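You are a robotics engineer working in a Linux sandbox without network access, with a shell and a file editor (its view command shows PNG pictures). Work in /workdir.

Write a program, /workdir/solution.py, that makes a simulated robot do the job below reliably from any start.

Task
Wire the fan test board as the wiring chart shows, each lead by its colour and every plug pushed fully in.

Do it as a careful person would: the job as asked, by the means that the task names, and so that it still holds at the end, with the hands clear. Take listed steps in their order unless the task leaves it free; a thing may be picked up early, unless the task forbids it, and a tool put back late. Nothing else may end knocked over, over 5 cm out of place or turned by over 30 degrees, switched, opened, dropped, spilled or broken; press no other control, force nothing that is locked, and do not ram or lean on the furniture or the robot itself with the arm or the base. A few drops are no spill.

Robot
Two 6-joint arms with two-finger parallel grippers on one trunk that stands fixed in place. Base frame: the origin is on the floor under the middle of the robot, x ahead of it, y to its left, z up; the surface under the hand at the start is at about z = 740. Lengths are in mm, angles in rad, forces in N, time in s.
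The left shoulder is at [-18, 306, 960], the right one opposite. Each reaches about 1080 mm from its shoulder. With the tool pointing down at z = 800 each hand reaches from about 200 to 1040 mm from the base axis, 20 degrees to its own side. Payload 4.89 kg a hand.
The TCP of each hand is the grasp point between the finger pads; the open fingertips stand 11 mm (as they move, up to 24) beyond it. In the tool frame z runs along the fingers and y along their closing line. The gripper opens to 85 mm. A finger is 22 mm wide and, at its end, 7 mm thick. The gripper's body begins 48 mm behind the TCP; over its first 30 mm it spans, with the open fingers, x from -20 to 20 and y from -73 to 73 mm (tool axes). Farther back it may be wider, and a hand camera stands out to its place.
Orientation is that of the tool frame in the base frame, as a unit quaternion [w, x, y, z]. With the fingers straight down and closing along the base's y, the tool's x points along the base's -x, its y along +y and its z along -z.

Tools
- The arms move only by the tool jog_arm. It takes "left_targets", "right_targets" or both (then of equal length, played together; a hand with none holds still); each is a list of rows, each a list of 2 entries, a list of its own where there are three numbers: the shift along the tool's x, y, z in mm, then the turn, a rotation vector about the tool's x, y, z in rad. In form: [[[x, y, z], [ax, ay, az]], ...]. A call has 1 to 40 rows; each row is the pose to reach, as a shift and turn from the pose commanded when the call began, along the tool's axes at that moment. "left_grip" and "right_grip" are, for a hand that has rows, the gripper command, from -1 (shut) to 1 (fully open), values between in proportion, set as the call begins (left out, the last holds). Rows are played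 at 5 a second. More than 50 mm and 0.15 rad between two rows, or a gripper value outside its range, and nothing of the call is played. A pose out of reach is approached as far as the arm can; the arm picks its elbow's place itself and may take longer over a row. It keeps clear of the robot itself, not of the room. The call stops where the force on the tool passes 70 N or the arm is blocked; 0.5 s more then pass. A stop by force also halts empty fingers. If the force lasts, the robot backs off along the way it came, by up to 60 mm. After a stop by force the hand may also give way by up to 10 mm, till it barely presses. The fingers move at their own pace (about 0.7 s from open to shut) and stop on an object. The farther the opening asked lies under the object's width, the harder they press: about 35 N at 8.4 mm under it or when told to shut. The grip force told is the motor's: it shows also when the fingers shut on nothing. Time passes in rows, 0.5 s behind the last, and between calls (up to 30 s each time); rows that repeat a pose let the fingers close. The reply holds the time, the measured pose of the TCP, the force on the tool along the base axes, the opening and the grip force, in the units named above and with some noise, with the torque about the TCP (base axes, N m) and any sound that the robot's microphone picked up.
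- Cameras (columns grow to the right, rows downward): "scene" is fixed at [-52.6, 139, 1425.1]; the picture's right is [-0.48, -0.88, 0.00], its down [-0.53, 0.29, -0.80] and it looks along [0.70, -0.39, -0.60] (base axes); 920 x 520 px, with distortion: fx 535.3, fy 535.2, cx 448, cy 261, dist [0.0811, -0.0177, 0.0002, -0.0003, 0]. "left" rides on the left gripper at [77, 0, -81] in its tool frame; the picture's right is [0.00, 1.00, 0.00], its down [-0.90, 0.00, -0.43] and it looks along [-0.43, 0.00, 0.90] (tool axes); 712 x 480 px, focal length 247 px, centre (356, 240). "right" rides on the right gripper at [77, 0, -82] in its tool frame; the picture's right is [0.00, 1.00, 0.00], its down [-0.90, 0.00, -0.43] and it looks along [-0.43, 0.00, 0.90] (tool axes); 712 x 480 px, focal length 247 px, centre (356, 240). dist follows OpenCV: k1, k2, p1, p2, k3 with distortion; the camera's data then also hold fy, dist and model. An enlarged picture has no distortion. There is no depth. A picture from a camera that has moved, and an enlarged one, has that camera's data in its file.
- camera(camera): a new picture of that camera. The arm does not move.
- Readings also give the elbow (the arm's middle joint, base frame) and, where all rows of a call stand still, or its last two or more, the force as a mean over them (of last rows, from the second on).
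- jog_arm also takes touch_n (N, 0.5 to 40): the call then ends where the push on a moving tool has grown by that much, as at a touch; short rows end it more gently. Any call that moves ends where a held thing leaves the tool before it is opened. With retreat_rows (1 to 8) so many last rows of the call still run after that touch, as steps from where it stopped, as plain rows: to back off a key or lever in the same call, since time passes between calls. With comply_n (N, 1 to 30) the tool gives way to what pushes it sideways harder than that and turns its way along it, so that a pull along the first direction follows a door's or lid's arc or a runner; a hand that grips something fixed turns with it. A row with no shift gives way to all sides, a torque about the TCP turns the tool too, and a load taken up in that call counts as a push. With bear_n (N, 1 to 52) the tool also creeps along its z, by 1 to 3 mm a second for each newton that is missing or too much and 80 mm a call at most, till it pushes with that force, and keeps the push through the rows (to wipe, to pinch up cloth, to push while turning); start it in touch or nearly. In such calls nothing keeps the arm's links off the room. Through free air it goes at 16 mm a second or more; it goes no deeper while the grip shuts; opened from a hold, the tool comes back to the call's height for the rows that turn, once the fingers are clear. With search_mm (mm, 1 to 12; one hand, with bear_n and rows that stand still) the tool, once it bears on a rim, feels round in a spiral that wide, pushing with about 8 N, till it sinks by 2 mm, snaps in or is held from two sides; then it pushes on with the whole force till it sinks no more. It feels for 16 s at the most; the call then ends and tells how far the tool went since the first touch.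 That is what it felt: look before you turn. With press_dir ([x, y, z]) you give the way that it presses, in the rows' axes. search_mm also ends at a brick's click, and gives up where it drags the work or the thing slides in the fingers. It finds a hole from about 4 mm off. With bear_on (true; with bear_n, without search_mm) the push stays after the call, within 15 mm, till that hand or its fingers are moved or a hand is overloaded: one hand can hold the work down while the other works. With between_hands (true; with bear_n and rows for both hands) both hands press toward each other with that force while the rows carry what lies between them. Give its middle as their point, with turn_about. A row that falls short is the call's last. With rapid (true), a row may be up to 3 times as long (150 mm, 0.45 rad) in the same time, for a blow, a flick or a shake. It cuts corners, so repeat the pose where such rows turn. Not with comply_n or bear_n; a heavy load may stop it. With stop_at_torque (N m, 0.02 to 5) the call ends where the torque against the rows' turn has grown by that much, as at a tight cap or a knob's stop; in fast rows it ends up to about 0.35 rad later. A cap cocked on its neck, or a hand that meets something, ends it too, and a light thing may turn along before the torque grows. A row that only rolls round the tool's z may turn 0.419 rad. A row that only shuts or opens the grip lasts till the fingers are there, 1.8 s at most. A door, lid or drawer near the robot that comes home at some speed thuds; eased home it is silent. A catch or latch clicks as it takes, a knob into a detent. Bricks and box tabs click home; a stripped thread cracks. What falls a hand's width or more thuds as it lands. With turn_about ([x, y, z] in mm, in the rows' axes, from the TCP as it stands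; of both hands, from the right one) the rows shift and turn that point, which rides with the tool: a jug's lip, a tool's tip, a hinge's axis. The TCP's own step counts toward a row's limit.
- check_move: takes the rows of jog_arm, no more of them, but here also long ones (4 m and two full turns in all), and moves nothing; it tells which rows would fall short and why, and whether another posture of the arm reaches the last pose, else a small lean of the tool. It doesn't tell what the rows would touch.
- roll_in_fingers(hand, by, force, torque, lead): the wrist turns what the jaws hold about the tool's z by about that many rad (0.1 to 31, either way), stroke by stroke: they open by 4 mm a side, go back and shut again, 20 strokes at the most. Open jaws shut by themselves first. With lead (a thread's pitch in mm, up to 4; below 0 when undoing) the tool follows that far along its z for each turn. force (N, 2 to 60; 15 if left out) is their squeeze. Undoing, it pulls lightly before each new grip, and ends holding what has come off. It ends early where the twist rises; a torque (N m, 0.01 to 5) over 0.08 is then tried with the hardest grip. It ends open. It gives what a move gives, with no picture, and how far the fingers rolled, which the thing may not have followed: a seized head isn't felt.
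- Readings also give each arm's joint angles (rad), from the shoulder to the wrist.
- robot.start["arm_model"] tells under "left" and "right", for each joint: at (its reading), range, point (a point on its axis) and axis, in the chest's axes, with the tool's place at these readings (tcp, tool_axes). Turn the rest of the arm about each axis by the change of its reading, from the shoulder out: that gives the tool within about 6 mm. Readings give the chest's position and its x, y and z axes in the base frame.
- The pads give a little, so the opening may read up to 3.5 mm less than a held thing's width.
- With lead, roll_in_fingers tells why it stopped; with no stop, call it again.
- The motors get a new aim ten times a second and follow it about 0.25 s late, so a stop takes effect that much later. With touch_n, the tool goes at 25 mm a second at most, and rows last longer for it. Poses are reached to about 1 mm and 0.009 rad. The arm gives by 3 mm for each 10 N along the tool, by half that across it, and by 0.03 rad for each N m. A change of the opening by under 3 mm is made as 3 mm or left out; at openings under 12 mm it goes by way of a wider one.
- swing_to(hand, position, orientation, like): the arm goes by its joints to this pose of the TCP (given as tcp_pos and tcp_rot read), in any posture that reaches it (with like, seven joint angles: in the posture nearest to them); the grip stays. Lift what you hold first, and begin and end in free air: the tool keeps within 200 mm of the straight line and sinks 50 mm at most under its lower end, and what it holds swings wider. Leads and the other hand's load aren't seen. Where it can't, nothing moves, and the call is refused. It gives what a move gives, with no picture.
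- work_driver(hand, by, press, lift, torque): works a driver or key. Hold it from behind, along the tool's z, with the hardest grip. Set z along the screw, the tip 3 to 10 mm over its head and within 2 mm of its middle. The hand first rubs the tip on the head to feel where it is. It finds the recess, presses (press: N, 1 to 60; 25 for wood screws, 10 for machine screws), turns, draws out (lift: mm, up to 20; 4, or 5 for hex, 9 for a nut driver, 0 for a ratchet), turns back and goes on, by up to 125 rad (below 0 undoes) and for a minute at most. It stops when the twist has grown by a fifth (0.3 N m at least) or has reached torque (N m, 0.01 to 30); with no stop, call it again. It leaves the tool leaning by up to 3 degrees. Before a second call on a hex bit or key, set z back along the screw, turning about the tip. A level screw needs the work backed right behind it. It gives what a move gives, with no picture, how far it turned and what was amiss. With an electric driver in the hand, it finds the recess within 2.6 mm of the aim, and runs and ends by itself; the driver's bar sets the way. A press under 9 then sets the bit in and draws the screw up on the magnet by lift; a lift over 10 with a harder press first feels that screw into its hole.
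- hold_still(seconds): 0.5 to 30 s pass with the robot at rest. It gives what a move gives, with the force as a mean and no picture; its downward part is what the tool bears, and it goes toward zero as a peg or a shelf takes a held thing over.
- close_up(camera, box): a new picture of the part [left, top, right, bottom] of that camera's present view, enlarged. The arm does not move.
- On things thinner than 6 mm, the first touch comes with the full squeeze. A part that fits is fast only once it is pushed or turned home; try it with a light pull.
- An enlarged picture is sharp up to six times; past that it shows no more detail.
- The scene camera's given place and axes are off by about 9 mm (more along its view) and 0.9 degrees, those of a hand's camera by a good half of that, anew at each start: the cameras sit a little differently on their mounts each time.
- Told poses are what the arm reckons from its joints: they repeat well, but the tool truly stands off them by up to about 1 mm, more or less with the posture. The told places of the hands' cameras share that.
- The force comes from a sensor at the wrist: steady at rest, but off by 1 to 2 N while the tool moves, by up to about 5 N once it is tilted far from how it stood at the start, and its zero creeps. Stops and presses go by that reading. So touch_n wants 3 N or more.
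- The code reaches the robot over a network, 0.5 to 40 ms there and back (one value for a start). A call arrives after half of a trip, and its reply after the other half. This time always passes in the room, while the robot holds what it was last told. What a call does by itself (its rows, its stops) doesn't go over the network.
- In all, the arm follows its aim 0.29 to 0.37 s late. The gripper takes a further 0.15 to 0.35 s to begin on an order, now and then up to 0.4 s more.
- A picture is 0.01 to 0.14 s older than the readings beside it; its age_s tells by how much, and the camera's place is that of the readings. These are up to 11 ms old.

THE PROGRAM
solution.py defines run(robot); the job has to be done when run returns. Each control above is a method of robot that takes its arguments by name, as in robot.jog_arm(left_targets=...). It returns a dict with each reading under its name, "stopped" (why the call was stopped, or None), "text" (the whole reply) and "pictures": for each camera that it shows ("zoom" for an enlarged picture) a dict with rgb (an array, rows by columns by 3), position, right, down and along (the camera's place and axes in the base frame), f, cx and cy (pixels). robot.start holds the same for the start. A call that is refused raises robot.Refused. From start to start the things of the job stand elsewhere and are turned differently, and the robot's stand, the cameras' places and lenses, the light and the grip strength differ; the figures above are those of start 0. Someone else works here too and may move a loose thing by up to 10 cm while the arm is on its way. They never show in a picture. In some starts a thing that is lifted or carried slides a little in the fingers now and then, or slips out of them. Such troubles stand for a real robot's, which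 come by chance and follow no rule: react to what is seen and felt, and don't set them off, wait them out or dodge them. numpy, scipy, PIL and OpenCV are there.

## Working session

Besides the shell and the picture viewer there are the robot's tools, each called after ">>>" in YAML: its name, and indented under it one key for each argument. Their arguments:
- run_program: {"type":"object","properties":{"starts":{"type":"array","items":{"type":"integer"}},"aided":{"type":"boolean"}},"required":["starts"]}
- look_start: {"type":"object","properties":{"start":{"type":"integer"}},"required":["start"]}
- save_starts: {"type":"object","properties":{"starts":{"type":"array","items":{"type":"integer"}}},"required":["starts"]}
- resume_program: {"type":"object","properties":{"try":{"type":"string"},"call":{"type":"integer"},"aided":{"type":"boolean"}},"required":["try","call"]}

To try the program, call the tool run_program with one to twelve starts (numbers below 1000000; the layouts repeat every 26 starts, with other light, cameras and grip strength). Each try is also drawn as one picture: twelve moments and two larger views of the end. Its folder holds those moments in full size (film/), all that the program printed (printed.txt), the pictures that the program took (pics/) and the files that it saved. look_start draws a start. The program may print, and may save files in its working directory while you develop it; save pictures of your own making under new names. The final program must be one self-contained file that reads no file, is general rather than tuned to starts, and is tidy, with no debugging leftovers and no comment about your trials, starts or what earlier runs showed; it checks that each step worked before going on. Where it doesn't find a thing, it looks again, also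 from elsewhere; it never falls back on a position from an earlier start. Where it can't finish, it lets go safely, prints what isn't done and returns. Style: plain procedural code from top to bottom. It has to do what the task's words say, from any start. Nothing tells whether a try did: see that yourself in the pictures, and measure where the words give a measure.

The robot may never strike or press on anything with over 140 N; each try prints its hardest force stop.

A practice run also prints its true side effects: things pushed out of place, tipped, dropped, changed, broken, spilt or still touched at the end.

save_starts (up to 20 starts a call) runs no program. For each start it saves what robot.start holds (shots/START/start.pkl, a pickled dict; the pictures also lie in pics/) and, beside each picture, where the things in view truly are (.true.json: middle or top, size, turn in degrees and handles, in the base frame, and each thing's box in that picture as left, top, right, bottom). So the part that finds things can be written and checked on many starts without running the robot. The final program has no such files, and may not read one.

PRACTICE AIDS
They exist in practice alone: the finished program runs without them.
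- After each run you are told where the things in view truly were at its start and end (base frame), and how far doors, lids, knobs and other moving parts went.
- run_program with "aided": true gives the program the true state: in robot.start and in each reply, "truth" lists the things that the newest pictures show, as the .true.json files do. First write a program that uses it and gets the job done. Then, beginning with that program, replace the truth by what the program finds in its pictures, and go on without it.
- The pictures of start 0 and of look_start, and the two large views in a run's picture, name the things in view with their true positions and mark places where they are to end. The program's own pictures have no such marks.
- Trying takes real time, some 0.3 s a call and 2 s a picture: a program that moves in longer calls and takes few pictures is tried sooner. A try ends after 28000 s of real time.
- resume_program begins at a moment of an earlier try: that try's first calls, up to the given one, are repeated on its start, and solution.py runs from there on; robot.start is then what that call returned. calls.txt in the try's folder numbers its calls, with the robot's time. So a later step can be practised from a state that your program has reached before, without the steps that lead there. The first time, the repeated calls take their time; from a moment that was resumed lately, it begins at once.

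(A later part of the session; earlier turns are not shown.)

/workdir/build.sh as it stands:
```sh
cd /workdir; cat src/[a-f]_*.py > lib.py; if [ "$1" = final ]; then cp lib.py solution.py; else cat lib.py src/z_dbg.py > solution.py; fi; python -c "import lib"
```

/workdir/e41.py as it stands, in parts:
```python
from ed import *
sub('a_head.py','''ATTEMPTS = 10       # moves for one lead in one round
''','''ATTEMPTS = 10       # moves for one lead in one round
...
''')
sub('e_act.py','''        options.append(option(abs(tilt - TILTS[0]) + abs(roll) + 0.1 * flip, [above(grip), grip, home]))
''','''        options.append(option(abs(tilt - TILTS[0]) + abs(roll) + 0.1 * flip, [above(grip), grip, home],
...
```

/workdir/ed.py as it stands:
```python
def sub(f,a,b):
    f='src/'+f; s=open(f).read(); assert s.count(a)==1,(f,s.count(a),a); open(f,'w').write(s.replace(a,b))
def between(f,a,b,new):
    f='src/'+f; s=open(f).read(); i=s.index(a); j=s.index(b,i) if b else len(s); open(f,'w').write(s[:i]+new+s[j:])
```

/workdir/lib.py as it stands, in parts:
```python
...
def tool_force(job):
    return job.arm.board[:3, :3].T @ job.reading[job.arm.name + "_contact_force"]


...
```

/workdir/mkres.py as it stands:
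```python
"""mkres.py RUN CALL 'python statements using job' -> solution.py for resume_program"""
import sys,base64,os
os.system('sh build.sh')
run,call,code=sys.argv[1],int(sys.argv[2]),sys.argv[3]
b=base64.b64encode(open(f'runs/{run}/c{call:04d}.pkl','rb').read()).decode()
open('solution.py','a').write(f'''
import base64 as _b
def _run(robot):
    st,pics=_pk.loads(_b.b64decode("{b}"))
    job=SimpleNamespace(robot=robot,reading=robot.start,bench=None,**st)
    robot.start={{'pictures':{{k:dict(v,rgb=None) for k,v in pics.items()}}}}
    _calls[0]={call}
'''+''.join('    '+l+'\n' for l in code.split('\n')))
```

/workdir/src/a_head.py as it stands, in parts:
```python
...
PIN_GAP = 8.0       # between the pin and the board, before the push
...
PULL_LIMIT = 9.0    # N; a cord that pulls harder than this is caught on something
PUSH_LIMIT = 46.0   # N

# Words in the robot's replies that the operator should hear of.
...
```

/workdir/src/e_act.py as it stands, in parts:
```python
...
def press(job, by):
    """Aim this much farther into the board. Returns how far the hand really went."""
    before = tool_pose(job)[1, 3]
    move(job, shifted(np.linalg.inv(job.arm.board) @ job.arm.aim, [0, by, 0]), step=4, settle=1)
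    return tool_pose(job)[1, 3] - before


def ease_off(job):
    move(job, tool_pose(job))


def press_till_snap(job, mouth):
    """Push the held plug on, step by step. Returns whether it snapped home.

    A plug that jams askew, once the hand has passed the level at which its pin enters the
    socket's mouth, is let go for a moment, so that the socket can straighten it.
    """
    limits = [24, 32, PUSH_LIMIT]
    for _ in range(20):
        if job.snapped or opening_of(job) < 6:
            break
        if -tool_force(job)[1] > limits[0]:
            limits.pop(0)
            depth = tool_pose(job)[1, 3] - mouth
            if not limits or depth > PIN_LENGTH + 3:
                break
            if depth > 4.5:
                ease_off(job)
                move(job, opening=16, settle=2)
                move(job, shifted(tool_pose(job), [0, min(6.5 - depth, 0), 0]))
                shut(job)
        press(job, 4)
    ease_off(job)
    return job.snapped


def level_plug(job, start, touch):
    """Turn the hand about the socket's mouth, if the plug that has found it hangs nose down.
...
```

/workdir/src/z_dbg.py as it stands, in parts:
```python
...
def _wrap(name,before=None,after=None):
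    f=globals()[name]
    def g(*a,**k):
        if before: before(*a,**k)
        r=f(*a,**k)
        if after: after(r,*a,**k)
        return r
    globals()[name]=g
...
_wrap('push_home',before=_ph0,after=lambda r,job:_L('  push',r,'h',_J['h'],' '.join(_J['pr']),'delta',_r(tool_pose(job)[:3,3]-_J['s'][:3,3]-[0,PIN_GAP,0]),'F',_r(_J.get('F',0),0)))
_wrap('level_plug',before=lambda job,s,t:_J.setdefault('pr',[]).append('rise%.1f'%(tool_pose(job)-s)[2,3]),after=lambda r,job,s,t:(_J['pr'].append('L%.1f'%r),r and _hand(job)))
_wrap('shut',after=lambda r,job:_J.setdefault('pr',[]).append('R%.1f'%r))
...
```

>>> run_program:
  starts: [95,96,97,98,99,126,127,128,129,130,131,132]

```text
start 95: the program ran to its end; ended at 847 s after 403 calls; force stops 0; side effects: none; picture: runs/044_start95/film.png
truly, at the start (base frame, mm): brown test lead middle [756.0, -94.0, 743.0]; brown test plug middle [731.0, -213.0, 746.0], turned 157.0 degrees; brown test plug middle [687.0, -194.0, 746.0], turned 157.0 degrees; blue test lead middle [410.0, -191.0, 743.0]; blue test plug middle [466.0, -298.0, 746.0], turned -163.0 degrees; blue test plug middle [420.0, -311.0, 746.0], turned -163.0 degrees; white test lead middle [968.0, -192.0, 743.0]; white test plug middle [1017.0, -307.0, 746.0], turned -164.0 degrees; white test plug middle [965.0, -309.0, 746.0], turned -175.0 degrees; yellow test lead middle [657.0, -158.0, 743.0]; yellow test plug middle [651.0, -279.0, 746.0], turned 163.0 degrees; yellow test plug middle [605.0, -266.0, 746.0], turned 163.0 degrees; red test lead middle [888.0, -221.0, 743.0]; red test plug middle [894.0, -324.0, 746.0], turned 161.0 degrees; red test plug middle [849.0, -349.0, 746.0], turned 168.0 degrees; green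 test lead middle [523.0, -174.0, 743.0]
truly, at the end (base frame, mm): brown test lead middle [733.0, -252.0, 767.0]; brown test plug middle [782.0, -364.0, 792.0], turned -180.0 degrees; brown test plug middle [726.0, -364.0, 792.0], turned -180.0 degrees; blue test lead middle [644.0, -251.0, 765.0]; blue test plug middle [692.0, -362.0, 792.0], turned -180.0 degrees; blue test plug middle [636.0, -363.0, 792.0], turned -180.0 degrees; white test lead middle [710.0, -307.0, 790.0]; white test plug middle [884.0, -364.0, 792.0], turned -179.0 degrees; white test plug middle [534.0, -364.0, 792.0], turned 179.0 degrees; yellow test lead middle [712.0, -281.0, 774.0]; yellow test plug middle [850.0, -364.0, 792.0], turned -180.0 degrees; yellow test plug middle [568.0, -364.0, 792.0], turned 180.0 degrees; red test lead middle [705.0, -267.0, 773.0]; red test plug middle [816.0, -364.0, 792.0], turned -179.0 degrees; red test plug middle [602.0, -363.0, 792.0], turned 179.0 degrees; green test lead middle [441.0, -251.0, 767.0]
All 14 plugs are seated.

start 96: the program ran to its end; ended at 779 s after 392 calls; force stops 0; side effects: none; picture: runs/044_start96/film.png
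truly, at the start (base frame, mm): brown test lead middle [763.0, -129.0, 743.0]; brown test plug middle [808.0, -242.0, 746.0], turned -170.0 degrees; brown test plug middle [760.0, -250.0, 746.0], turned -170.0 degrees; blue test lead middle [504.0, -215.0, 744.0]; blue test plug middle [512.0, -331.0, 746.0], turned 179.0 degrees; blue test plug middle [464.0, -330.0, 746.0], turned 179.0 degrees; white test lead middle [985.0, -120.0, 743.0]; white test plug middle [990.0, -241.0, 746.0], turned 171.0 degrees; white test plug middle [942.0, -233.0, 746.0], turned 170.0 degrees; yellow test lead middle [675.0, -119.0, 743.0]; yellow test plug middle [685.0, -240.0, 746.0], turned 173.0 degrees; yellow test plug middle [637.0, -234.0, 746.0], turned 173.0 degrees; red test lead middle [919.0, -205.0, 743.0]; red test plug middle [966.0, -317.0, 746.0], turned -170.0 degrees; red test plug middle [919.0, -326.0, 746.0], turned -169.0 degrees; green test lead middle [583.0, -126.0, 743.0]
truly, at the end (base frame, mm): brown test lead middle [793.0, -249.0, 768.0]; brown test plug middle [832.0, -364.0, 792.0], turned -179.0 degrees; brown test plug middle [776.0, -364.0, 792.0], turned -180.0 degrees; blue test lead middle [716.0, -250.0, 765.0]; blue test plug middle [742.0, -363.0, 792.0], turned -180.0 degrees; blue test plug middle [686.0, -364.0, 792.0], turned -180.0 degrees; white test lead middle [757.0, -308.0, 792.0]; white test plug middle [933.0, -363.0, 792.0], turned -178.0 degrees; white test plug middle [584.0, -363.0, 792.0], turned 179.0 degrees; yellow test lead middle [756.0, -278.0, 765.0]; yellow test plug middle [900.0, -363.0, 792.0], turned -179.0 degrees; yellow test plug middle [618.0, -363.0, 792.0], turned 179.0 degrees; red test lead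 middle [756.0, -260.0, 771.0]; red test plug middle [866.0, -363.0, 792.0], turned -180.0 degrees; red test plug middle [652.0, -363.0, 792.0], turned 180.0 degrees; green test lead middle [489.0, -250.0, 771.0]
All 14 plugs are seated.

start 97: the program ran to its end; ended at 1082 s after 484 calls; force stops 0; side effects: none; picture: runs/044_start97/film.png
truly, at the start (base frame, mm): brown test lead middle [800.0, -97.0, 743.0]; brown test plug middle [830.0, -214.0, 746.0], turned -177.0 degrees; brown test plug middle [782.0, -217.0, 746.0], turned -177.0 degrees; blue test lead middle [445.0, -78.0, 743.0]; blue test plug middle [492.0, -189.0, 746.0], turned -168.0 degrees; blue test plug middle [445.0, -199.0, 746.0], turned -168.0 degrees; white test lead middle [998.0, -177.0, 743.0]; white test plug middle [1071.0, -274.0, 746.0], turned -154.0 degrees; white test plug middle [1027.0, -294.0, 746.0], turned -157.0 degrees; yellow test lead middle [700.0, -158.0, 743.0]; yellow test plug middle [747.0, -269.0, 746.0], turned -169.0 degrees; yellow test plug middle [700.0, -279.0, 746.0], turned -169.0 degrees; red test lead middle [911.0, -108.0, 756.0]; red test plug middle [896.0, -222.0, 746.0], turned 47.0 degrees; red test plug middle [871.0, -220.0, 746.0], turned 7.0 degrees; green test lead middle [608.0, -119.0, 743.0]
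truly, at the end (base frame, mm): brown test lead middle [800.0, -198.0, 769.0]; brown test plug middle [832.0, -313.0, 792.0], turned -180.0 degrees; brown test plug middle [776.0, -314.0, 792.0], turned -180.0 degrees; blue test lead middle [712.0, -198.0, 765.0]; blue test plug middle [742.0, -314.0, 792.0], turned -180.0 degrees; blue test plug middle [686.0, -312.0, 792.0], turned 180.0 degrees; white test lead middle [758.0, -254.0, 785.0]; white test plug middle [933.0, -313.0, 792.0], turned -179.0 degrees; white test plug middle [584.0, -314.0, 792.0], turned 179.0 degrees; yellow test lead middle [754.0, -229.0, 764.0]; yellow test plug middle [900.0, -313.0, 792.0], turned -180.0 degrees; yellow test plug middle [618.0, -314.0, 792.0], turned 179.0 degrees; red test lead middle [753.0, -212.0, 795.0]; red test plug middle [866.0, -313.0, 792.0], turned -180.0 degrees; red test plug middle [652.0, -313.0, 792.0], turned 180.0 degrees; green test lead middle [487.0, -200.0, 768.0]
All 14 plugs are seated.

start 98: the program ran to its end; ended at 713 s after 350 calls; force stops 0; side effects: none; picture: runs/044_start98/film.png
truly, at the start (base frame, mm): brown test lead middle [682.0, 610.0, 743.0]; brown test plug middle [759.0, 521.0, 746.0], turned -149.0 degrees; brown test plug middle [722.0, 493.0, 746.0], turned -152.0 degrees; blue test lead middle [481.0, 398.0, 745.0]; blue test plug middle [530.0, 286.0, 746.0], turned -161.0 degrees; blue test plug middle [494.0, 282.0, 746.0], turned -162.0 degrees; white test lead middle [817.0, 830.0, 743.0]; white test plug middle [855.0, 716.0, 746.0], turned -173.0 degrees; white test plug middle [808.0, 710.0, 746.0], turned -173.0 degrees; yellow test lead middle [567.0, 492.0, 743.0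]; yellow test plug middle [681.0, 452.0, 746.0], turned -121.0 degrees; yellow test plug middle [656.0, 410.0, 746.0], turned -121.0 degrees; red test lead middle [762.0, 642.0, 744.0]; red test plug middle [874.0, 601.0, 746.0], turned -120.0 degrees; red test plug middle [851.0, 558.0, 746.0], turned -122.0 degrees; green test lead middle [518.0, 365.0, 743.0]
truly, at the end (base frame, mm): brown test lead middle [737.0, 525.0, 765.0]; brown test plug middle [845.0, 473.0, 792.0], turned -135.0 degrees; brown test plug middle [806.0, 433.0, 792.0], turned -135.0 degrees; blue test lead middle [673.0, 464.0, 768.0]; blue test plug middle [781.0, 409.0, 792.0], turned -134.0 degrees; blue test plug middle [741.0, 370.0, 792.0], turned -134.0 degrees; white test lead middle [754.0, 462.0, 791.0]; white test plug middle [917.0, 545.0, 792.0], turned -135.0 degrees; white test plug middle [670.0, 298.0, 792.0], turned -136.0 degrees; yellow test lead middle [730.0, 483.0, 774.0]; yellow test plug middle [893.0, 521.0, 792.0], turned -134.0 degrees; yellow test plug middle [694.0, 322.0, 792.0], turned -135.0 degrees; red test lead middle [719.0, 496.0, 774.0]; red test plug middle [869.0, 497.0, 792.0], turned -135.0 degrees; red test plug middle [718.0, 346.0, 792.0], turned -135.0 degrees; green test lead middle [521.0, 309.0, 770.0]
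All 14 plugs are seated.

start 99: the program ran to its end; ended at 754 s after 350 calls; force stops 0; side effects: none; picture: runs/044_start99/film.png
truly, at the start (base frame, mm): brown test lead middle [860.0, -121.0, 744.0]; brown test plug middle [843.0, -240.0, 746.0], turned 159.0 degrees; brown test plug middle [798.0, -223.0, 746.0], turned 159.0 degrees; blue test lead middle [577.0, -154.0, 743.0]; blue test plug middle [564.0, -275.0, 746.0], turned 162.0 degrees; blue test plug middle [518.0, -259.0, 746.0], turned 166.0 degrees; white test lead middle [993.0, -18.0, 743.0]; white test plug middle [1035.0, -132.0, 746.0], turned -171.0 degrees; white test plug middle [988.0, -139.0, 746.0], turned -171.0 degrees; yellow test lead middle [731.0, -67.0, 743.0]; yellow test plug middle [757.0, -185.0, 746.0], turned -179.0 degrees; yellow test plug middle [709.0, -186.0, 746.0], turned -179.0 degrees; red test lead middle [882.0, -6.0, 742.0]; red test plug middle [883.0, -127.0, 746.0], turned 169.0 degrees; red test plug middle [836.0, -118.0, 746.0], turned 169.0 degrees; green test lead middle [575.0, -102.0, 745.0]
truly, at the end (base frame, mm): brown test lead middle [838.0, -201.0, 765.0]; brown test plug middle [882.0, -313.0, 792.0], turned -180.0 degrees; brown test plug middle [826.0, -313.0, 792.0], turned -180.0 degrees; blue test lead middle [764.0, -197.0, 770.0]; blue test plug middle [792.0, -313.0, 792.0], turned 180.0 degrees; blue test plug middle [736.0, -313.0, 792.0], turned 180.0 degrees; white test lead middle [809.0, -254.0, 787.0]; white test plug middle [983.0, -313.0, 792.0], turned -179.0 degrees; white test plug middle [635.0, -313.0, 792.0], turned 178.0 degrees; yellow test lead middle [810.0, -224.0,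 773.0]; yellow test plug middle [950.0, -313.0, 792.0], turned -179.0 degrees; yellow test plug middle [668.0, -313.0, 792.0], turned 179.0 degrees; red test lead middle [813.0, -209.0, 767.0]; red test plug middle [916.0, -313.0, 792.0], turned -180.0 degrees; red test plug middle [702.0, -312.0, 792.0], turned 179.0 degrees; green test lead middle [536.0, -200.0, 771.0]
All 14 plugs are seated.

start 126: the program ran to its end; ended at 802 s after 432 calls; force stops 0; side effects: none; picture: runs/044_start126/film.png
truly, at the start (base frame, mm): brown test lead middle [850.0, -100.0, 744.0]; brown test plug middle [804.0, -213.0, 746.0], turned 146.0 degrees; brown test plug middle [765.0, -186.0, 746.0], turned 148.0 degrees; blue test lead middle [470.0, -124.0, 743.0]; blue test plug middle [493.0, -242.0, 746.0], turned 180.0 degrees; blue test plug middle [445.0, -242.0, 746.0], turned 180.0 degrees; white test lead middle [992.0, -46.0, 743.0]; white test plug middle [1011.0, -165.0, 746.0], turned 178.0 degrees; white test plug middle [963.0, -163.0, 746.0], turned 178.0 degrees; yellow test lead middle [730.0, -167.0, 743.0]; yellow test plug middle [781.0, -279.0, 746.0], turned 169.0 degrees; yellow test plug middle [734.0, -270.0, 746.0], turned 169.0 degrees; red test lead middle [893.0, -78.0, 743.0]; red test plug middle [905.0, -198.0, 746.0], turned 173.0 degrees; red test plug middle [856.0, -193.0, 746.0], turned 174.0 degrees; green test lead middle [580.0, -83.0, 743.0]
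truly, at the end (base frame, mm): brown test lead middle [811.0, -224.0, 771.0]; brown test plug middle [832.0, -313.0, 792.0], turned 180.0 degrees; brown test plug middle [776.0, -313.0, 792.0], turned 180.0 degrees; blue test lead middle [696.0, -203.0, 763.0]; blue test plug middle [742.0, -313.0, 792.0], turned -180.0 degrees; blue test plug middle [686.0, -314.0, 792.0], turned -180.0 degrees; white test lead middle [760.0, -255.0, 790.0]; white test plug middle [934.0, -314.0, 792.0], turned -179.0 degrees; white test plug middle [584.0, -313.0, 792.0], turned 178.0 degrees; yellow test lead middle [755.0, -226.0, 776.0]; yellow test plug middle [900.0, -314.0, 792.0], turned -179.0 degrees; yellow test plug middle [618.0, -314.0, 792.0], turned 179.0 degrees; red test lead middle [755.0, -212.0, 764.0]; red test plug middle [866.0, -313.0, 792.0], turned -179.0 degrees; red test plug middle [652.0, -313.0, 792.0], turned -180.0 degrees; green test lead middle [487.0, -199.0, 770.0]
A lead slipped from the fingers.
All 14 plugs are seated.

start 127: the program ran to its end; ended at 663 s after 339 calls; force stops 0; side effects: none; picture: runs/044_start127/film.png
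truly, at the start (base frame, mm): brown test lead middle [738.0, -83.0, 744.0]; brown test plug middle [819.0, -178.0, 746.0], turned -148.0 degrees; brown test plug middle [779.0, -192.0, 746.0], turned -146.0 degrees; blue test lead middle [470.0, -103.0, 743.0]; blue test plug middle [517.0, -215.0, 746.0], turned -169.0 degrees; blue test plug middle [470.0, -224.0, 746.0], turned -169.0 degrees; white test lead middle [945.0, -91.0, 743.0]; white test plug middle [986.0, -204.0, 746.0], turned -172.0 degrees; white test plug middle [939.0, -211.0, 746.0], turned -172.0 degrees; yellow test lead middle [698.0, -108.0, 757.0]; yellow test plug middle [719.0, -228.0, 746.0], turned 153.0 degrees; yellow test plug middle [676.0, -221.0, 746.0], turned 167.0 degrees; red test lead middle [826.0, -129.0, 743.0]; red test plug middle [881.0, -242.0, 746.0], turned -163.0 degrees; red test plug middle [830.0, -245.0, 746.0], turned -162.0 degrees; green test lead middle [624.0, -126.0, 743.0]
truly, at the end (base frame, mm): brown test lead middle [783.0, -200.0, 776.0]; brown test plug middle [832.0, -313.0, 792.0], turned -180.0 degrees; brown test plug middle [776.0, -313.0, 792.0], turned -180.0 degrees; blue test lead middle [713.0, -199.0, 766.0]; blue test plug middle [742.0, -314.0, 792.0], turned -180.0 degrees; blue test plug middle [686.0, -314.0, 792.0], turned 180.0 degrees; white test lead middle [759.0, -250.0, 785.0]; white test plug middle [933.0, -314.0, 792.0], turned -179.0 degrees; white test plug middle [584.0, -313.0, 792.0], turned 178.0 degrees; yellow test lead middle [768.0, -255.0, 795.0]; yellow test plug middle [900.0, -313.0, 792.0], turned -179.0 degrees; yellow test plug middle [618.0, -312.0, 792.0], turned 179.0 degrees; red test lead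 middle [781.0, -229.0, 772.0]; red test plug middle [866.0, -313.0, 792.0], turned -180.0 degrees; red test plug middle [652.0, -312.0, 792.0], turned 179.0 degrees; green test lead middle [486.0, -201.0, 768.0]
A lead slipped from the fingers.
All 14 plugs are seated.

start 128: the program ran to its end; ended at 861 s after 424 calls; force stops 1, the hardest at 78 N; side effects: none; picture: runs/044_start128/film.png
truly, at the start (base frame, mm): brown test lead middle [751.0, -1.0, 744.0]; brown test plug middle [781.0, -118.0, 746.0], turned -176.0 degrees; brown test plug middle [733.0, -122.0, 746.0], turned -179.0 degrees; blue test lead middle [492.0, -17.0, 743.0]; blue test plug middle [520.0, -135.0, 746.0], turned -178.0 degrees; blue test plug middle [472.0, -136.0, 746.0], turned -178.0 degrees; white test lead middle [936.0, -27.0, 743.0]; white test plug middle [1012.0, -121.0, 746.0], turned -152.0 degrees; white test plug middle [970.0, -143.0, 746.0], turned -152.0 degrees; yellow test lead middle [741.0, -58.0, 745.0]; yellow test plug middle [757.0, -188.0, 746.0], turned -178.0 degrees; yellow test plug middle [720.0, -161.0, 746.0], turned -174.0 degrees; red test lead middle [812.0, -54.0, 743.0]; red test plug middle [885.0, -149.0, 746.0], turned -153.0 degrees; red test plug middle [843.0, -171.0, 746.0], turned -154.0 degrees; green test lead middle [656.0, -99.0, 743.0]
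truly, at the end (base frame, mm): brown test lead middle [849.0, -238.0, 791.0]; brown test plug middle [832.0, -262.0, 792.0], turned -179.0 degrees; brown test plug middle [776.0, -263.0, 792.0], turned 179.0 degrees; blue test lead middle [709.0, -149.0, 766.0]; blue test plug middle [742.0, -263.0, 792.0], turned -180.0 degrees; blue test plug middle [686.0, -263.0, 792.0], turned -180.0 degrees; white test lead middle [760.0, -206.0, 790.0]; white test plug middle [934.0, -263.0, 792.0], turned -179.0 degrees; white test plug middle [584.0, -263.0, 792.0], turned 179.0 degrees; yellow test lead middle [760.0, -175.0, 772.0]; yellow test plug middle [900.0, -263.0, 792.0], turned -179.0 degrees; yellow test plug middle [618.0, -263.0, 792.0], turned 179.0 degrees; red test lead middle [760.0, -158.0, 772.0]; red test plug middle [866.0, -262.0, 792.0], turned 179.0 degrees; red test plug middle [652.0, -263.0, 792.0], turned 180.0 degrees; green test lead middle [487.0, -150.0, 770.0]
All 14 plugs are seated.

start 129: the program ran to its end; ended at 736 s after 345 calls; force stops 0; side effects: none; picture: runs/044_start129/film.png
truly, at the start (base frame, mm): brown test lead middle [762.0, -14.0, 743.0]; brown test plug middle [775.0, -135.0, 746.0], turned 180.0 degrees; brown test plug middle [736.0, -129.0, 746.0], turned 171.0 degrees; blue test lead middle [408.0, -51.0, 743.0]; blue test plug middle [490.0, -140.0, 746.0], turned -149.0 degrees; blue test plug middle [449.0, -165.0, 746.0], turned -149.0 degrees; white test lead middle [1040.0, -164.0, 743.0]; white test plug middle [1033.0, -285.0, 746.0], turned 165.0 degrees; white test plug middle [987.0, -272.0, 746.0], turned 165.0 degrees; yellow test lead middle [715.0, -94.0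, 743.0]; yellow test plug middle [723.0, -216.0, 746.0], turned 147.0 degrees; yellow test plug middle [683.0, -189.0, 746.0], turned 147.0 degrees; red test lead middle [861.0, -103.0, 743.0]; red test plug middle [949.0, -186.0, 746.0], turned -145.0 degrees; red test plug middle [910.0, -213.0, 746.0], turned -145.0 degrees; green test lead middle [589.0, -76.0, 743.0]
truly, at the end (base frame, mm): brown test lead middle [799.0, -149.0, 765.0]; brown test plug middle [832.0, -263.0, 792.0], turned -180.0 degrees; brown test plug middle [776.0, -263.0, 792.0], turned -180.0 degrees; blue test lead middle [716.0, -147.0, 768.0]; blue test plug middle [742.0, -263.0, 792.0], turned -180.0 degrees; blue test plug middle [686.0, -262.0, 792.0], turned 180.0 degrees; white test lead middle [758.0, -207.0, 791.0]; white test plug middle [933.0, -263.0, 792.0], turned -178.0 degrees; white test plug middle [584.0, -263.0, 792.0], turned 179.0 degrees; yellow test lead middle [752.0, -179.0, 776.0]; yellow test plug middle [900.0, -263.0, 792.0], turned -179.0 degrees; yellow test plug middle [618.0, -263.0, 792.0], turned 179.0 degrees; red test lead middle [759.0, -158.0, 774.0]; red test plug middle [866.0, -263.0, 792.0], turned -180.0 degrees; red test plug middle [652.0, -263.0, 792.0], turned 180.0 degrees; green test lead middle [488.0, -149.0, 770.0]
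All 14 plugs are seated.

start 130: the program ran to its end; ended at 975 s after 436 calls; force stops 1, the hardest at 70 N; side effects: none; picture: runs/044_start130/film.png
truly, at the start (base frame, mm): brown test lead middle [706.0, -64.0, 744.0]; brown test plug middle [679.0, -181.0, 746.0], turned 155.0 degrees; brown test plug middle [620.0, -154.0, 746.0], turned 144.0 degrees; blue test lead middle [437.0, -94.0, 743.0]; blue test plug middle [471.0, -210.0, 746.0], turned -175.0 degrees; blue test plug middle [423.0, -215.0, 746.0], turned -175.0 degrees; white test lead middle [894.0, -167.0, 743.0]; white test plug middle [938.0, -279.0, 746.0], turned -170.0 degrees; white test plug middle [891.0, -287.0, 746.0], turned -170.0 degrees; yellow test lead middle [687.0, -136.0, 744.0]; yellow test plug middle [686.0, -258.0, 746.0], turned 170.0 degrees; yellow test plug middle [635.0, -244.0, 746.0], turned 165.0 degrees; red test lead middle [754.0, -175.0, 743.0]; red test plug middle [800.0, -276.0, 746.0], turned -151.0 degrees; red test plug middle [758.0, -299.0, 746.0], turned -152.0 degrees; green test lead middle [619.0, -180.0, 743.0]
truly, at the end (base frame, mm): brown test lead middle [732.0, -301.0, 779.0]; brown test plug middle [782.0, -363.0, 792.0], turned 180.0 degrees; brown test plug middle [726.0, -363.0, 792.0], turned 180.0 degrees; blue test lead middle [659.0, -248.0, 768.0]; blue test plug middle [692.0, -364.0, 792.0], turned -180.0 degrees; blue test plug middle [636.0, -364.0, 792.0], turned -180.0 degrees; white test lead middle [710.0, -307.0, 792.0]; white test plug middle [884.0, -363.0, 792.0], turned -179.0 degrees; white test plug middle [534.0, -362.0, 792.0], turned 178.0 degrees; yellow test lead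 middle [706.0, -280.0, 762.0]; yellow test plug middle [850.0, -363.0, 792.0], turned -179.0 degrees; yellow test plug middle [568.0, -363.0, 792.0], turned 179.0 degrees; red test lead middle [747.0, -289.0, 783.0]; red test plug middle [602.0, -363.0, 792.0], turned 180.0 degrees; red test plug middle [816.0, -363.0, 792.0], turned 0.0 degrees; green test lead middle [436.0, -250.0, 768.0]
All 14 plugs are seated.

start 131: the program ran to its end; ended at 636 s after 309 calls; force stops 0; side effects: none; picture: runs/044_start131/film.png
truly, at the start (base frame, mm): brown test lead middle [689.0, 360.0, 743.0]; brown test plug middle [789.0, 291.0, 746.0], turned -136.0 degrees; brown test plug middle [754.0, 258.0, 746.0], turned -136.0 degrees; blue test lead middle [498.0, 166.0, 744.0]; blue test plug middle [580.0, 76.0, 746.0], turned -145.0 degrees; blue test plug middle [539.0, 54.0, 746.0], turned -150.0 degrees; white test lead middle [902.0, 411.0, 743.0]; white test plug middle [1023.0, 414.0, 746.0], turned -100.0 degrees; white test plug middle [1014.0, 367.0, 746.0], turned -100.0 degrees; yellow test lead middle [548.0, 323.0, 743.0]; yellow test plug middle [656.0, 268.0, 746.0], turned -128.0 degrees; yellow test plug middle [626.0, 231.0, 746.0], turned -128.0 degrees; red test lead middle [763.0, 495.0, 743.0]; red test plug middle [800.0, 379.0, 746.0], turned -174.0 degrees; red test plug middle [752.0, 374.0, 746.0], turned -174.0 degrees; green test lead middle [548.0, 187.0, 743.0]
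truly, at the end (base frame, mm): brown test lead middle [750.0, 327.0, 765.0]; brown test plug middle [845.0, 261.0, 792.0], turned -135.0 degrees; brown test plug middle [805.0, 222.0, 792.0], turned -135.0 degrees; blue test lead middle [676.0, 253.0, 767.0]; blue test plug middle [782.0, 197.0, 792.0], turned -135.0 degrees; blue test plug middle [742.0, 157.0, 792.0], turned -135.0 degrees; white test lead middle [753.0, 250.0, 790.0]; white test plug middle [917.0, 332.0, 792.0], turned -134.0 degrees; white test plug middle [670.0, 86.0, 792.0], turned -136.0 degrees; yellow test lead middle [730.0, 273.0, 773.0]; yellow test plug middle [893.0, 309.0, 792.0], turned -134.0 degrees; yellow test plug middle [693.0, 110.0, 792.0], turned -136.0 degrees; red test lead middle [719.0, 283.0, 770.0]; red test plug middle [869.0, 285.0, 792.0], turned -134.0 degrees; red test plug middle [717.0, 134.0, 792.0], turned -135.0 degrees; green test lead middle [528.0, 103.0, 767.0]
All 14 plugs are seated.

start 132: the program ran to its end; ended at 775 s after 367 calls; force stops 0; side effects: none; picture: runs/044_start132/film.png
truly, at the start (base frame, mm): brown test lead middle [741.0, -42.0, 743.0]; brown test plug middle [785.0, -154.0, 746.0], turned -170.0 degrees; brown test plug middle [738.0, -163.0, 746.0], turned -170.0 degrees; blue test lead middle [443.0, -53.0, 743.0]; blue test plug middle [512.0, -153.0, 746.0], turned -157.0 degrees; blue test plug middle [468.0, -172.0, 746.0], turned -157.0 degrees; white test lead middle [998.0, -109.0, 743.0]; white test plug middle [1019.0, -228.0, 746.0], turned 179.0 degrees; white test plug middle [971.0, -227.0, 746.0], turned 179.0 degrees; yellow test lead middle [672.0, -84.0, 743.0];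 yellow test plug middle [692.0, -203.0, 746.0], turned 178.0 degrees; yellow test plug middle [644.0, -201.0, 746.0], turned 178.0 degrees; red test lead middle [830.0, 6.0, 743.0]; red test plug middle [906.0, -87.0, 746.0], turned -152.0 degrees; red test plug middle [864.0, -110.0, 746.0], turned -152.0 degrees; green test lead middle [586.0, -41.0, 743.0]
truly, at the end (base frame, mm): brown test lead middle [801.0, -149.0, 766.0]; brown test plug middle [832.0, -263.0, 792.0], turned 180.0 degrees; brown test plug middle [776.0, -262.0, 792.0], turned 180.0 degrees; blue test lead middle [715.0, -147.0, 768.0]; blue test plug middle [742.0, -262.0, 792.0], turned -180.0 degrees; blue test plug middle [686.0, -263.0, 792.0], turned -180.0 degrees; white test lead middle [759.0, -205.0, 790.0]; white test plug middle [933.0, -262.0, 792.0], turned -178.0 degrees; white test plug middle [585.0, -263.0, 792.0], turned 178.0 degrees; yellow test lead middle [759.0, -174.0, 775.0]; yellow test plug middle [900.0, -263.0, 792.0], turned -179.0 degrees; yellow test plug middle [618.0, -263.0, 792.0], turned 179.0 degrees; red test lead middle [758.0, -158.0, 774.0]; red test plug middle [866.0, -263.0, 792.0], turned -180.0 degrees; red test plug middle [652.0, -263.0, 792.0], turned 180.0 degrees; green test lead middle [487.0, -150.0, 771.0]
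All 14 plugs are seated.
```

```bash
cd /workdir; ls runs/044_start128 runs/044_start128/film; ls runs/044_start128/pics | tail -6; cat runs/044_start*/printed.txt | sort | uniq -c; python -c "
import cv2;print(cv2.imread('runs/044_start128/film.png').shape)"
```

```text
runs/044_start128:
calls.txt
film
film.png
pics
printed.txt
solution.py

runs/044_start128/film:
00_0s.png
01_26s.png
02_76s.png
03_103s.png
04_140s.png
05_182s.png
06_270s.png
07_348s.png
08_431s.png
09_552s.png
10_768s.png
11_861s.png
465_zoom.json
465_zoom.png
468_zoom.json
468_zoom.png
471_zoom.json
471_zoom.png
      2 A lead slipped from the fingers.
     12 All 14 plugs are seated.
(1000, 1280, 3)
```

View /workdir/runs/044_start128/film.png

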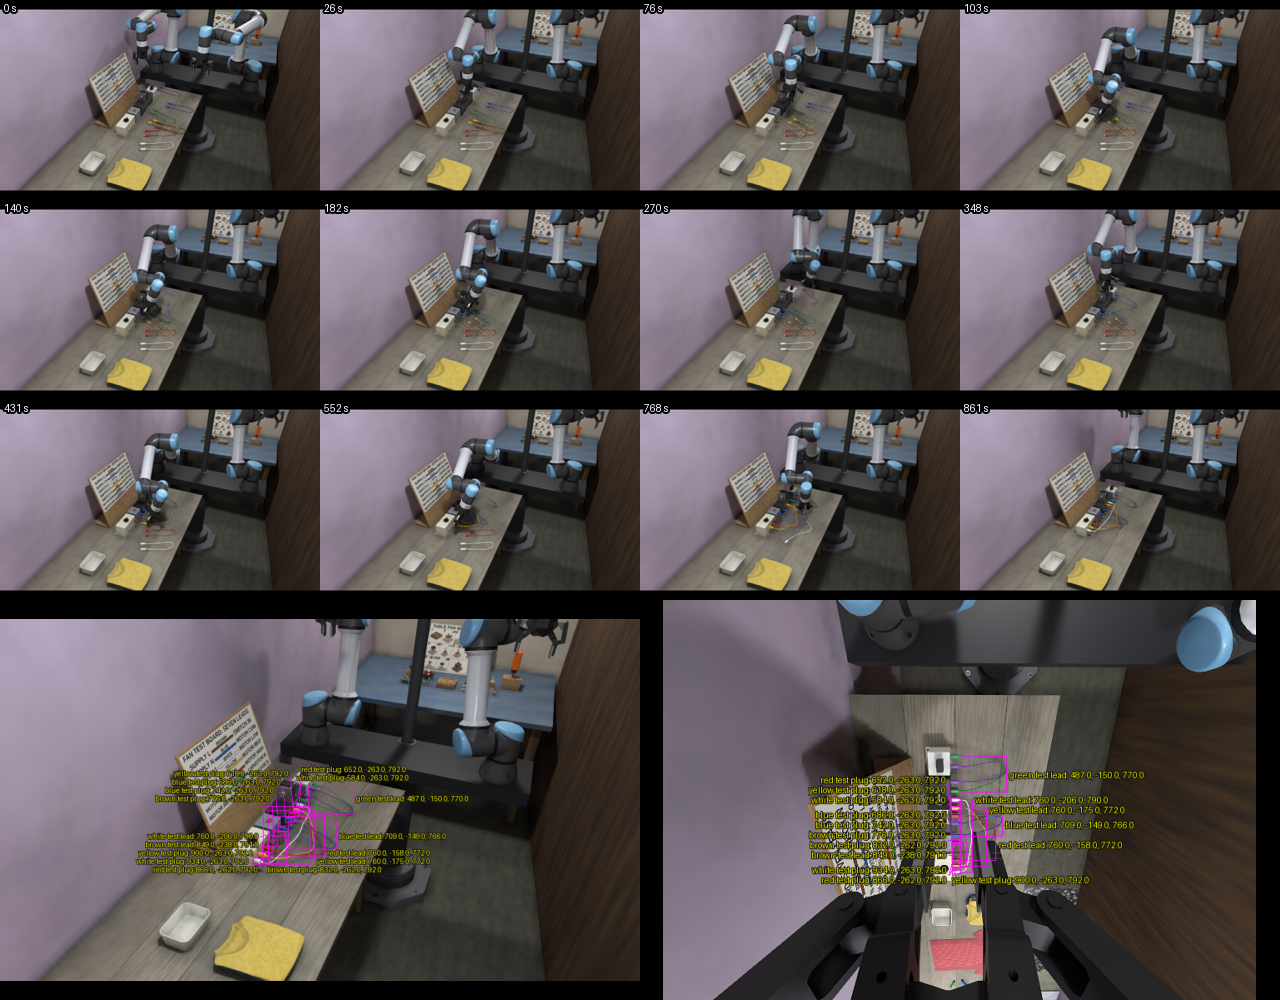

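```bash
cd /workdir && python - <<'EOF'
import cv2,glob,numpy as np
tiles=[]
for s in (95,96,97,98,99,126,127,128,129,130,131,132):
    f=sorted(glob.glob(f'runs/044_start{s}/pics/*_zoom.png'),key=lambda p:int(p.split('/')[-1].split('_')[0]))[-1]
    im=cv2.resize(cv2.imread(f),(480,324),interpolation=cv2.INTER_AREA)
    cv2.putText(im,str(s),(6,24),0,0.8,(0,255,255),2); tiles.append(im)
cv2.imwrite('v/end44.png',np.vstack([np.hstack(tiles[k:k+3]) for k in range(0,12,3)]))
EOF
```

```text
(no output)
```

View /workdir/v/end44.png

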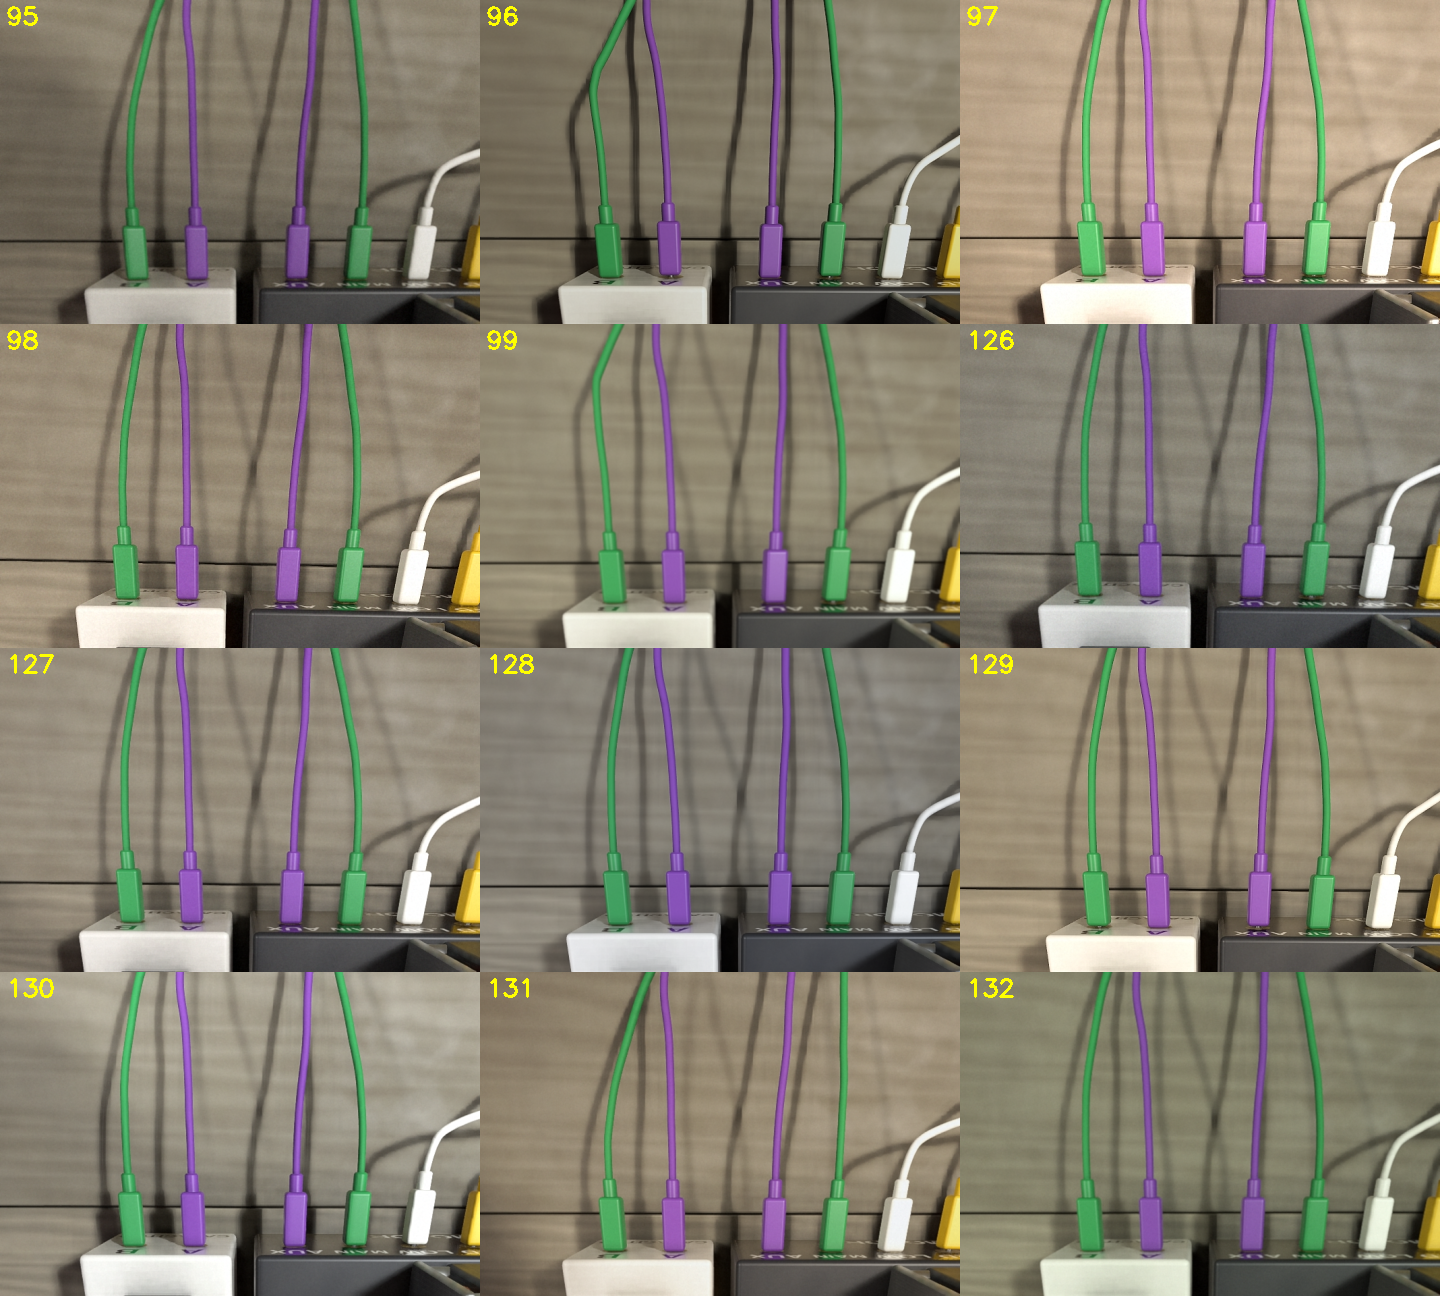

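```bash
cd /workdir && python mkres.py 042_start85 547 "for socket in ('SUPPLY N', 'SUPPLY L', 'SWITCH 2'):
    job.seated.discard(socket)
    choice = confirmed(job, seat_options(socket, 0))
    if choice and come_down(job, choice.poses[1], 20):
        w = shut(job); a = tool_pose(job)[1, 3]; out = []
        for _ in range(6):
            press(job, 2); out.append('%.1f/%.0f' % (tool_pose(job)[1, 3] - a, -tool_force(job)[1]))
            if -tool_force(job)[1] > 34: break
        ease_off(job)
        print(socket, w, out, job.snapped)
    let_go(job); job.seated.add(socket)
park(job)" && tail -5 solution.py
```

```text
                if -tool_force(job)[1] > 34: break
            ease_off(job)
            print(socket, w, out, job.snapped)
        let_go(job); job.seated.add(socket)
    park(job)
```

>>> resume_program:
  try: "042_start85"
  call: 547

```text
start 85: the program ran to its end; ended at 1183 s after 6 calls; force stops 0; side effects: board blue lead a is still touched; picture: runs/045_start85/film.png
truly, at the start (base frame, mm): brown test lead middle [806.0, -79.0, 743.0]; brown test plug middle [798.0, -199.0, 746.0], turned 165.0 degrees; brown test plug middle [751.0, -186.0, 746.0], turned 165.0 degrees; blue test lead middle [446.0, -20.0, 743.0]; blue test plug middle [497.0, -130.0, 746.0], turned -167.0 degrees; blue test plug middle [450.0, -141.0, 746.0], turned -167.0 degrees; white test lead middle [984.0, -18.0, 744.0]; white test plug middle [1029.0, -135.0, 746.0], turned -168.0 degrees; white test plug middle [988.0, -131.0, 746.0], turned -163.0 degrees; yellow test lead middle [701.0, -78.0, 743.0]; yellow test plug middle [706.0, -199.0, 746.0], turned 171.0 degrees; yellow test plug middle [658.0, -191.0, 746.0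], turned 171.0 degrees; red test lead middle [927.0, -55.0, 744.0]; red test plug middle [927.0, -173.0, 746.0], turned 172.0 degrees; red test plug middle [885.0, -170.0, 746.0], turned 167.0 degrees; green test lead middle [536.0, -95.0, 743.0]
truly, at the end (base frame, mm): brown test lead middle [796.0, -149.0, 766.0]; brown test plug middle [832.0, -264.0, 792.0], turned -180.0 degrees; brown test plug middle [776.0, -263.0, 792.0], turned -180.0 degrees; blue test lead middle [709.0, -148.0, 768.0]; blue test plug middle [742.0, -262.0, 792.0], turned -179.0 degrees; blue test plug middle [686.0, -264.0, 792.0], turned -180.0 degrees; white test lead middle [604.0, -93.0, 757.0]; white test plug middle [749.0, -55.0, 747.0], turned -114.0 degrees; white test plug middle [584.0, -263.0, 792.0], turned -180.0 degrees; yellow test lead middle [759.0, -177.0, 767.0]; yellow test plug middle [900.0, -263.0, 792.0], turned -179.0 degrees; yellow test plug middle [618.0, -263.0, 792.0], turned 179.0 degrees; red test lead middle [758.0, -160.0, 773.0]; red test plug middle [866.0, -263.0, 792.0], turned -180.0 degrees; red test plug middle [652.0, -264.0, 792.0], turned 180.0 degrees; green test lead middle [500.0, -152.0, 767.0]
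^^^^
  File "solution.py", line 1819, in _run
    press(job, 2); out.append('%.1f/%.0f' % (tool_pose(job)[1, 3] - a, -tool_force(job)[1]))
    ~~~~~^^^^^^^^
  File "solution.py", line 1742, in g
    if after: after(r,*a,**k)
              ~~~~~^^^^^^^^^^
  File "solution.py", line 1794, in <lambda>
    _wrap('press',after=lambda r,job,by:_J.setdefault('pr',[]).append('%.1f/%d'%(tool_pose(job)[1,3]-_J['s'][1,3]-PIN_GAP,-tool_force(job)[1])) or _J.update(F=tool_force(job)))
                                                                                                     ~~^^^^^
KeyError: 's'
```

```bash
cd /workdir && md5sum old/solution_044.py && diff -r src old/src_044 && echo "src same" && python mkres.py 042_start85 547 "_J['s'] = tool_pose(job)
for socket in ('SUPPLY N', 'SUPPLY L', 'SWITCH 2'):
    job.seated.discard(socket)
    job.snapped = False
    choice = confirmed(job, seat_options(socket, 0))
    if choice and come_down(job, choice.poses[1], 20):
        w = shut(job); a = tool_pose(job)[1, 3]; out = []
        for _ in range(7):
            press(job, 2); out.append('%.1f/%.0f' % (tool_pose(job)[1, 3] - a, -tool_force(job)[1]))
            if -tool_force(job)[1] > 34: break
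        ease_off(job)
        print(socket, w, out, job.snapped)
    let_go(job); job.seated.add(socket)
park(job)" && python -m py_compile solution.py && echo compiled
```

```text
6a8e20444f66cf03ba291b70cbfe6608  old/solution_044.py
src same
compiled
```

>>> resume_program:
  try: "042_start85"
  call: 547

```text
start 85: the program ran to its end; ended at 1232 s after 44 calls; force stops 0; side effects: none; picture: runs/046_start85/film.png
truly, at the start (base frame, mm): brown test lead middle [806.0, -79.0, 743.0]; brown test plug middle [798.0, -199.0, 746.0], turned 165.0 degrees; brown test plug middle [751.0, -186.0, 746.0], turned 165.0 degrees; blue test lead middle [446.0, -20.0, 743.0]; blue test plug middle [497.0, -130.0, 746.0], turned -167.0 degrees; blue test plug middle [450.0, -141.0, 746.0], turned -167.0 degrees; white test lead middle [984.0, -18.0, 744.0]; white test plug middle [1029.0, -135.0, 746.0], turned -168.0 degrees; white test plug middle [988.0, -131.0, 746.0], turned -163.0 degrees; yellow test lead middle [701.0, -78.0, 743.0]; yellow test plug middle [706.0, -199.0, 746.0], turned 171.0 degrees; yellow test plug middle [658.0, -191.0, 746.0], turned 171.0 degrees; red test lead middle [927.0, -55.0, 744.0]; red test plug middle [927.0, -173.0, 746.0], turned 172.0 degrees; red test plug middle [885.0, -170.0, 746.0], turned 167.0 degrees; green test lead middle [536.0, -95.0, 743.0]
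truly, at the end (base frame, mm): brown test lead middle [796.0, -149.0, 767.0]; brown test plug middle [832.0, -264.0, 792.0], turned -180.0 degrees; brown test plug middle [776.0, -264.0, 792.0], turned -179.0 degrees; blue test lead middle [710.0, -148.0, 768.0]; blue test plug middle [742.0, -264.0, 792.0], turned -180.0 degrees; blue test plug middle [686.0, -264.0, 792.0], turned -180.0 degrees; white test lead middle [604.0, -93.0, 757.0]; white test plug middle [749.0, -55.0, 747.0], turned -114.0 degrees; white test plug middle [584.0, -263.0, 792.0], turned -180.0 degrees; yellow test lead middle [760.0, -177.0, 768.0]; yellow test plug middle [900.0, -264.0, 792.0], turned 180.0 degrees; yellow test plug middle [618.0, -263.0, 792.0], turned 179.0 degrees; red test lead middle [758.0, -160.0, 773.0]; red test plug middle [866.0, -263.0, 792.0], turned -180.0 degrees; red test plug middle [652.0, -264.0, 792.0], turned 180.0 degrees; green test lead middle [500.0, -152.0, 767.0]
SUPPLY N 12.0 ['0.1/5', '0.4/8', '1.5/12', '1.5/16', '1.7/24', '1.7/27', '2.0/32'] False
SUPPLY L 12.5 ['0.0/4', '0.0/9', '0.2/14', '0.3/20', '0.4/23', '0.5/30', '0.9/33'] False
SWITCH 2 12.0 ['-0.0/5', '0.1/9', '0.2/13', '0.4/17', '0.5/20', '0.5/25', '0.5/30'] False
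```

```bash
cd /workdir && cp old/solution_044.py solution.py && python - <<'EOF'
import re,glob,numpy as np
for f in sorted(glob.glob('runs/039*/log.txt')+glob.glob('runs/04[23]*/log.txt')+glob.glob('runs/03[2-5]*/log.txt')):
    slide=[];last=[];rows=[]
    for l in open(f):
        if 'push True' in l and ' R1' not in l.split('delta')[0][20:]:
            st=[(float(a),int(b)) for a,b in re.findall(r'(-?[\d.]+)/(-?\d+)',l)]
            if st: last.append(st[-1][1])
            slide+=[b2 for (a1,b1),(a2,b2) in zip(st,st[1:]) if a2-a1>2.5 and a2<13.5 and a2>10.5]
    if last: print(f.split('/')[1],'n',len(last),'at click',min(last),int(np.median(last)),max(last),'| sliding',sorted(slide)[::max(1,len(slide)//4)])
EOF
```

```text
039_start118 n 14 at click 8 12 21 | sliding [8, 10, 12, 13, 15, 15]
039_start202 n 12 at click 8 14 21 | sliding [8, 11, 14]
039_start259 n 12 at click 9 14 22 | sliding [9, 10, 11, 11, 14, 20]
039_start379 n 14 at click 8 16 25 | sliding [7, 11, 13, 13]
039_start71 n 14 at click 7 13 20 | sliding [7, 10, 11, 11]
039_start73 n 13 at click 8 18 23 | sliding [8, 10, 11, 14, 23]
039_start74 n 14 at click 8 16 20 | sliding [9, 16, 19]
039_start75 n 12 at click 7 15 21 | sliding [7, 8, 14]
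039_start76 n 11 at click 8 15 21 | sliding [8, 13]
039_start79 n 14 at click 8 14 17 | sliding [10, 11, 12, 16]
039_start81 n 14 at click 9 16 25 | sliding [12, 14, 18]
039_start82 n 12 at click 8 13 17 | sliding [6, 8, 9, 10, 10, 11]
042_start83 n 11 at click 12 16 20 | sliding [10, 12, 12, 13]
042_start85 n 13 at click 8 16 26 | sliding [8, 15, 19, 19]
043_start202 n 19 at click 7 12 24 | sliding [8, 9, 15, 23, 24]
043_start73 n 14 at click 8 18 22 | sliding [8, 11, 16, 18, 20]
043_start81 n 15 at click 10 17 25 | sliding [10, 12, 13, 14, 16, 18]
```

```bash
cd /workdir && cat > e47.py <<'EOF'
from ed import *
sub('a_head.py','''PUSH_LIMIT = 46.0   # N
''','''FIRM_PUSH = 24.0    # N; more than a plug needs that goes in straight
PUSH_LIMIT = 46.0   # N
''')
sub('e_act.py','''def press_till_snap(job, mouth):
    """Push the held plug on, step by step. Returns whether it snapped home.
''','''def press_flush(job):
    """A plug snaps in a little short of the board: push it on firmly, till it goes no deeper."""
    for _ in range(6):
        went, push = press(job, 3), -tool_force(job)[1]
        if push > FIRM_PUSH + 10 * (went > 0.8):
            break


def press_till_snap(job, mouth):
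    """Push the held plug on, step by step, and fully in. Returns whether it snapped home.
''')
sub('e_act.py','limits = [24, 32, PUSH_LIMIT]','limits = [FIRM_PUSH, 32, PUSH_LIMIT]')
sub('e_act.py','''        press(job, 4)
    ease_off(job)
    return job.snapped
''','''        press(job, 4)
    if job.snapped:
        press_flush(job)
    ease_off(job)
    return job.snapped
''')
sub('z_dbg.py',"_J['s'][1,3]-PIN_GAP,-tool_force","_J.get('s',np.eye(4))[1,3]-PIN_GAP,-tool_force")
sub('z_dbg.py',"_wrap('level_plug'","_wrap('press_flush',before=lambda job:_J.setdefault('pr',[]).append('CLICK'))\n_wrap('level_plug'")
EOF
python e47.py && sh build.sh
```

```text
(no output)
```

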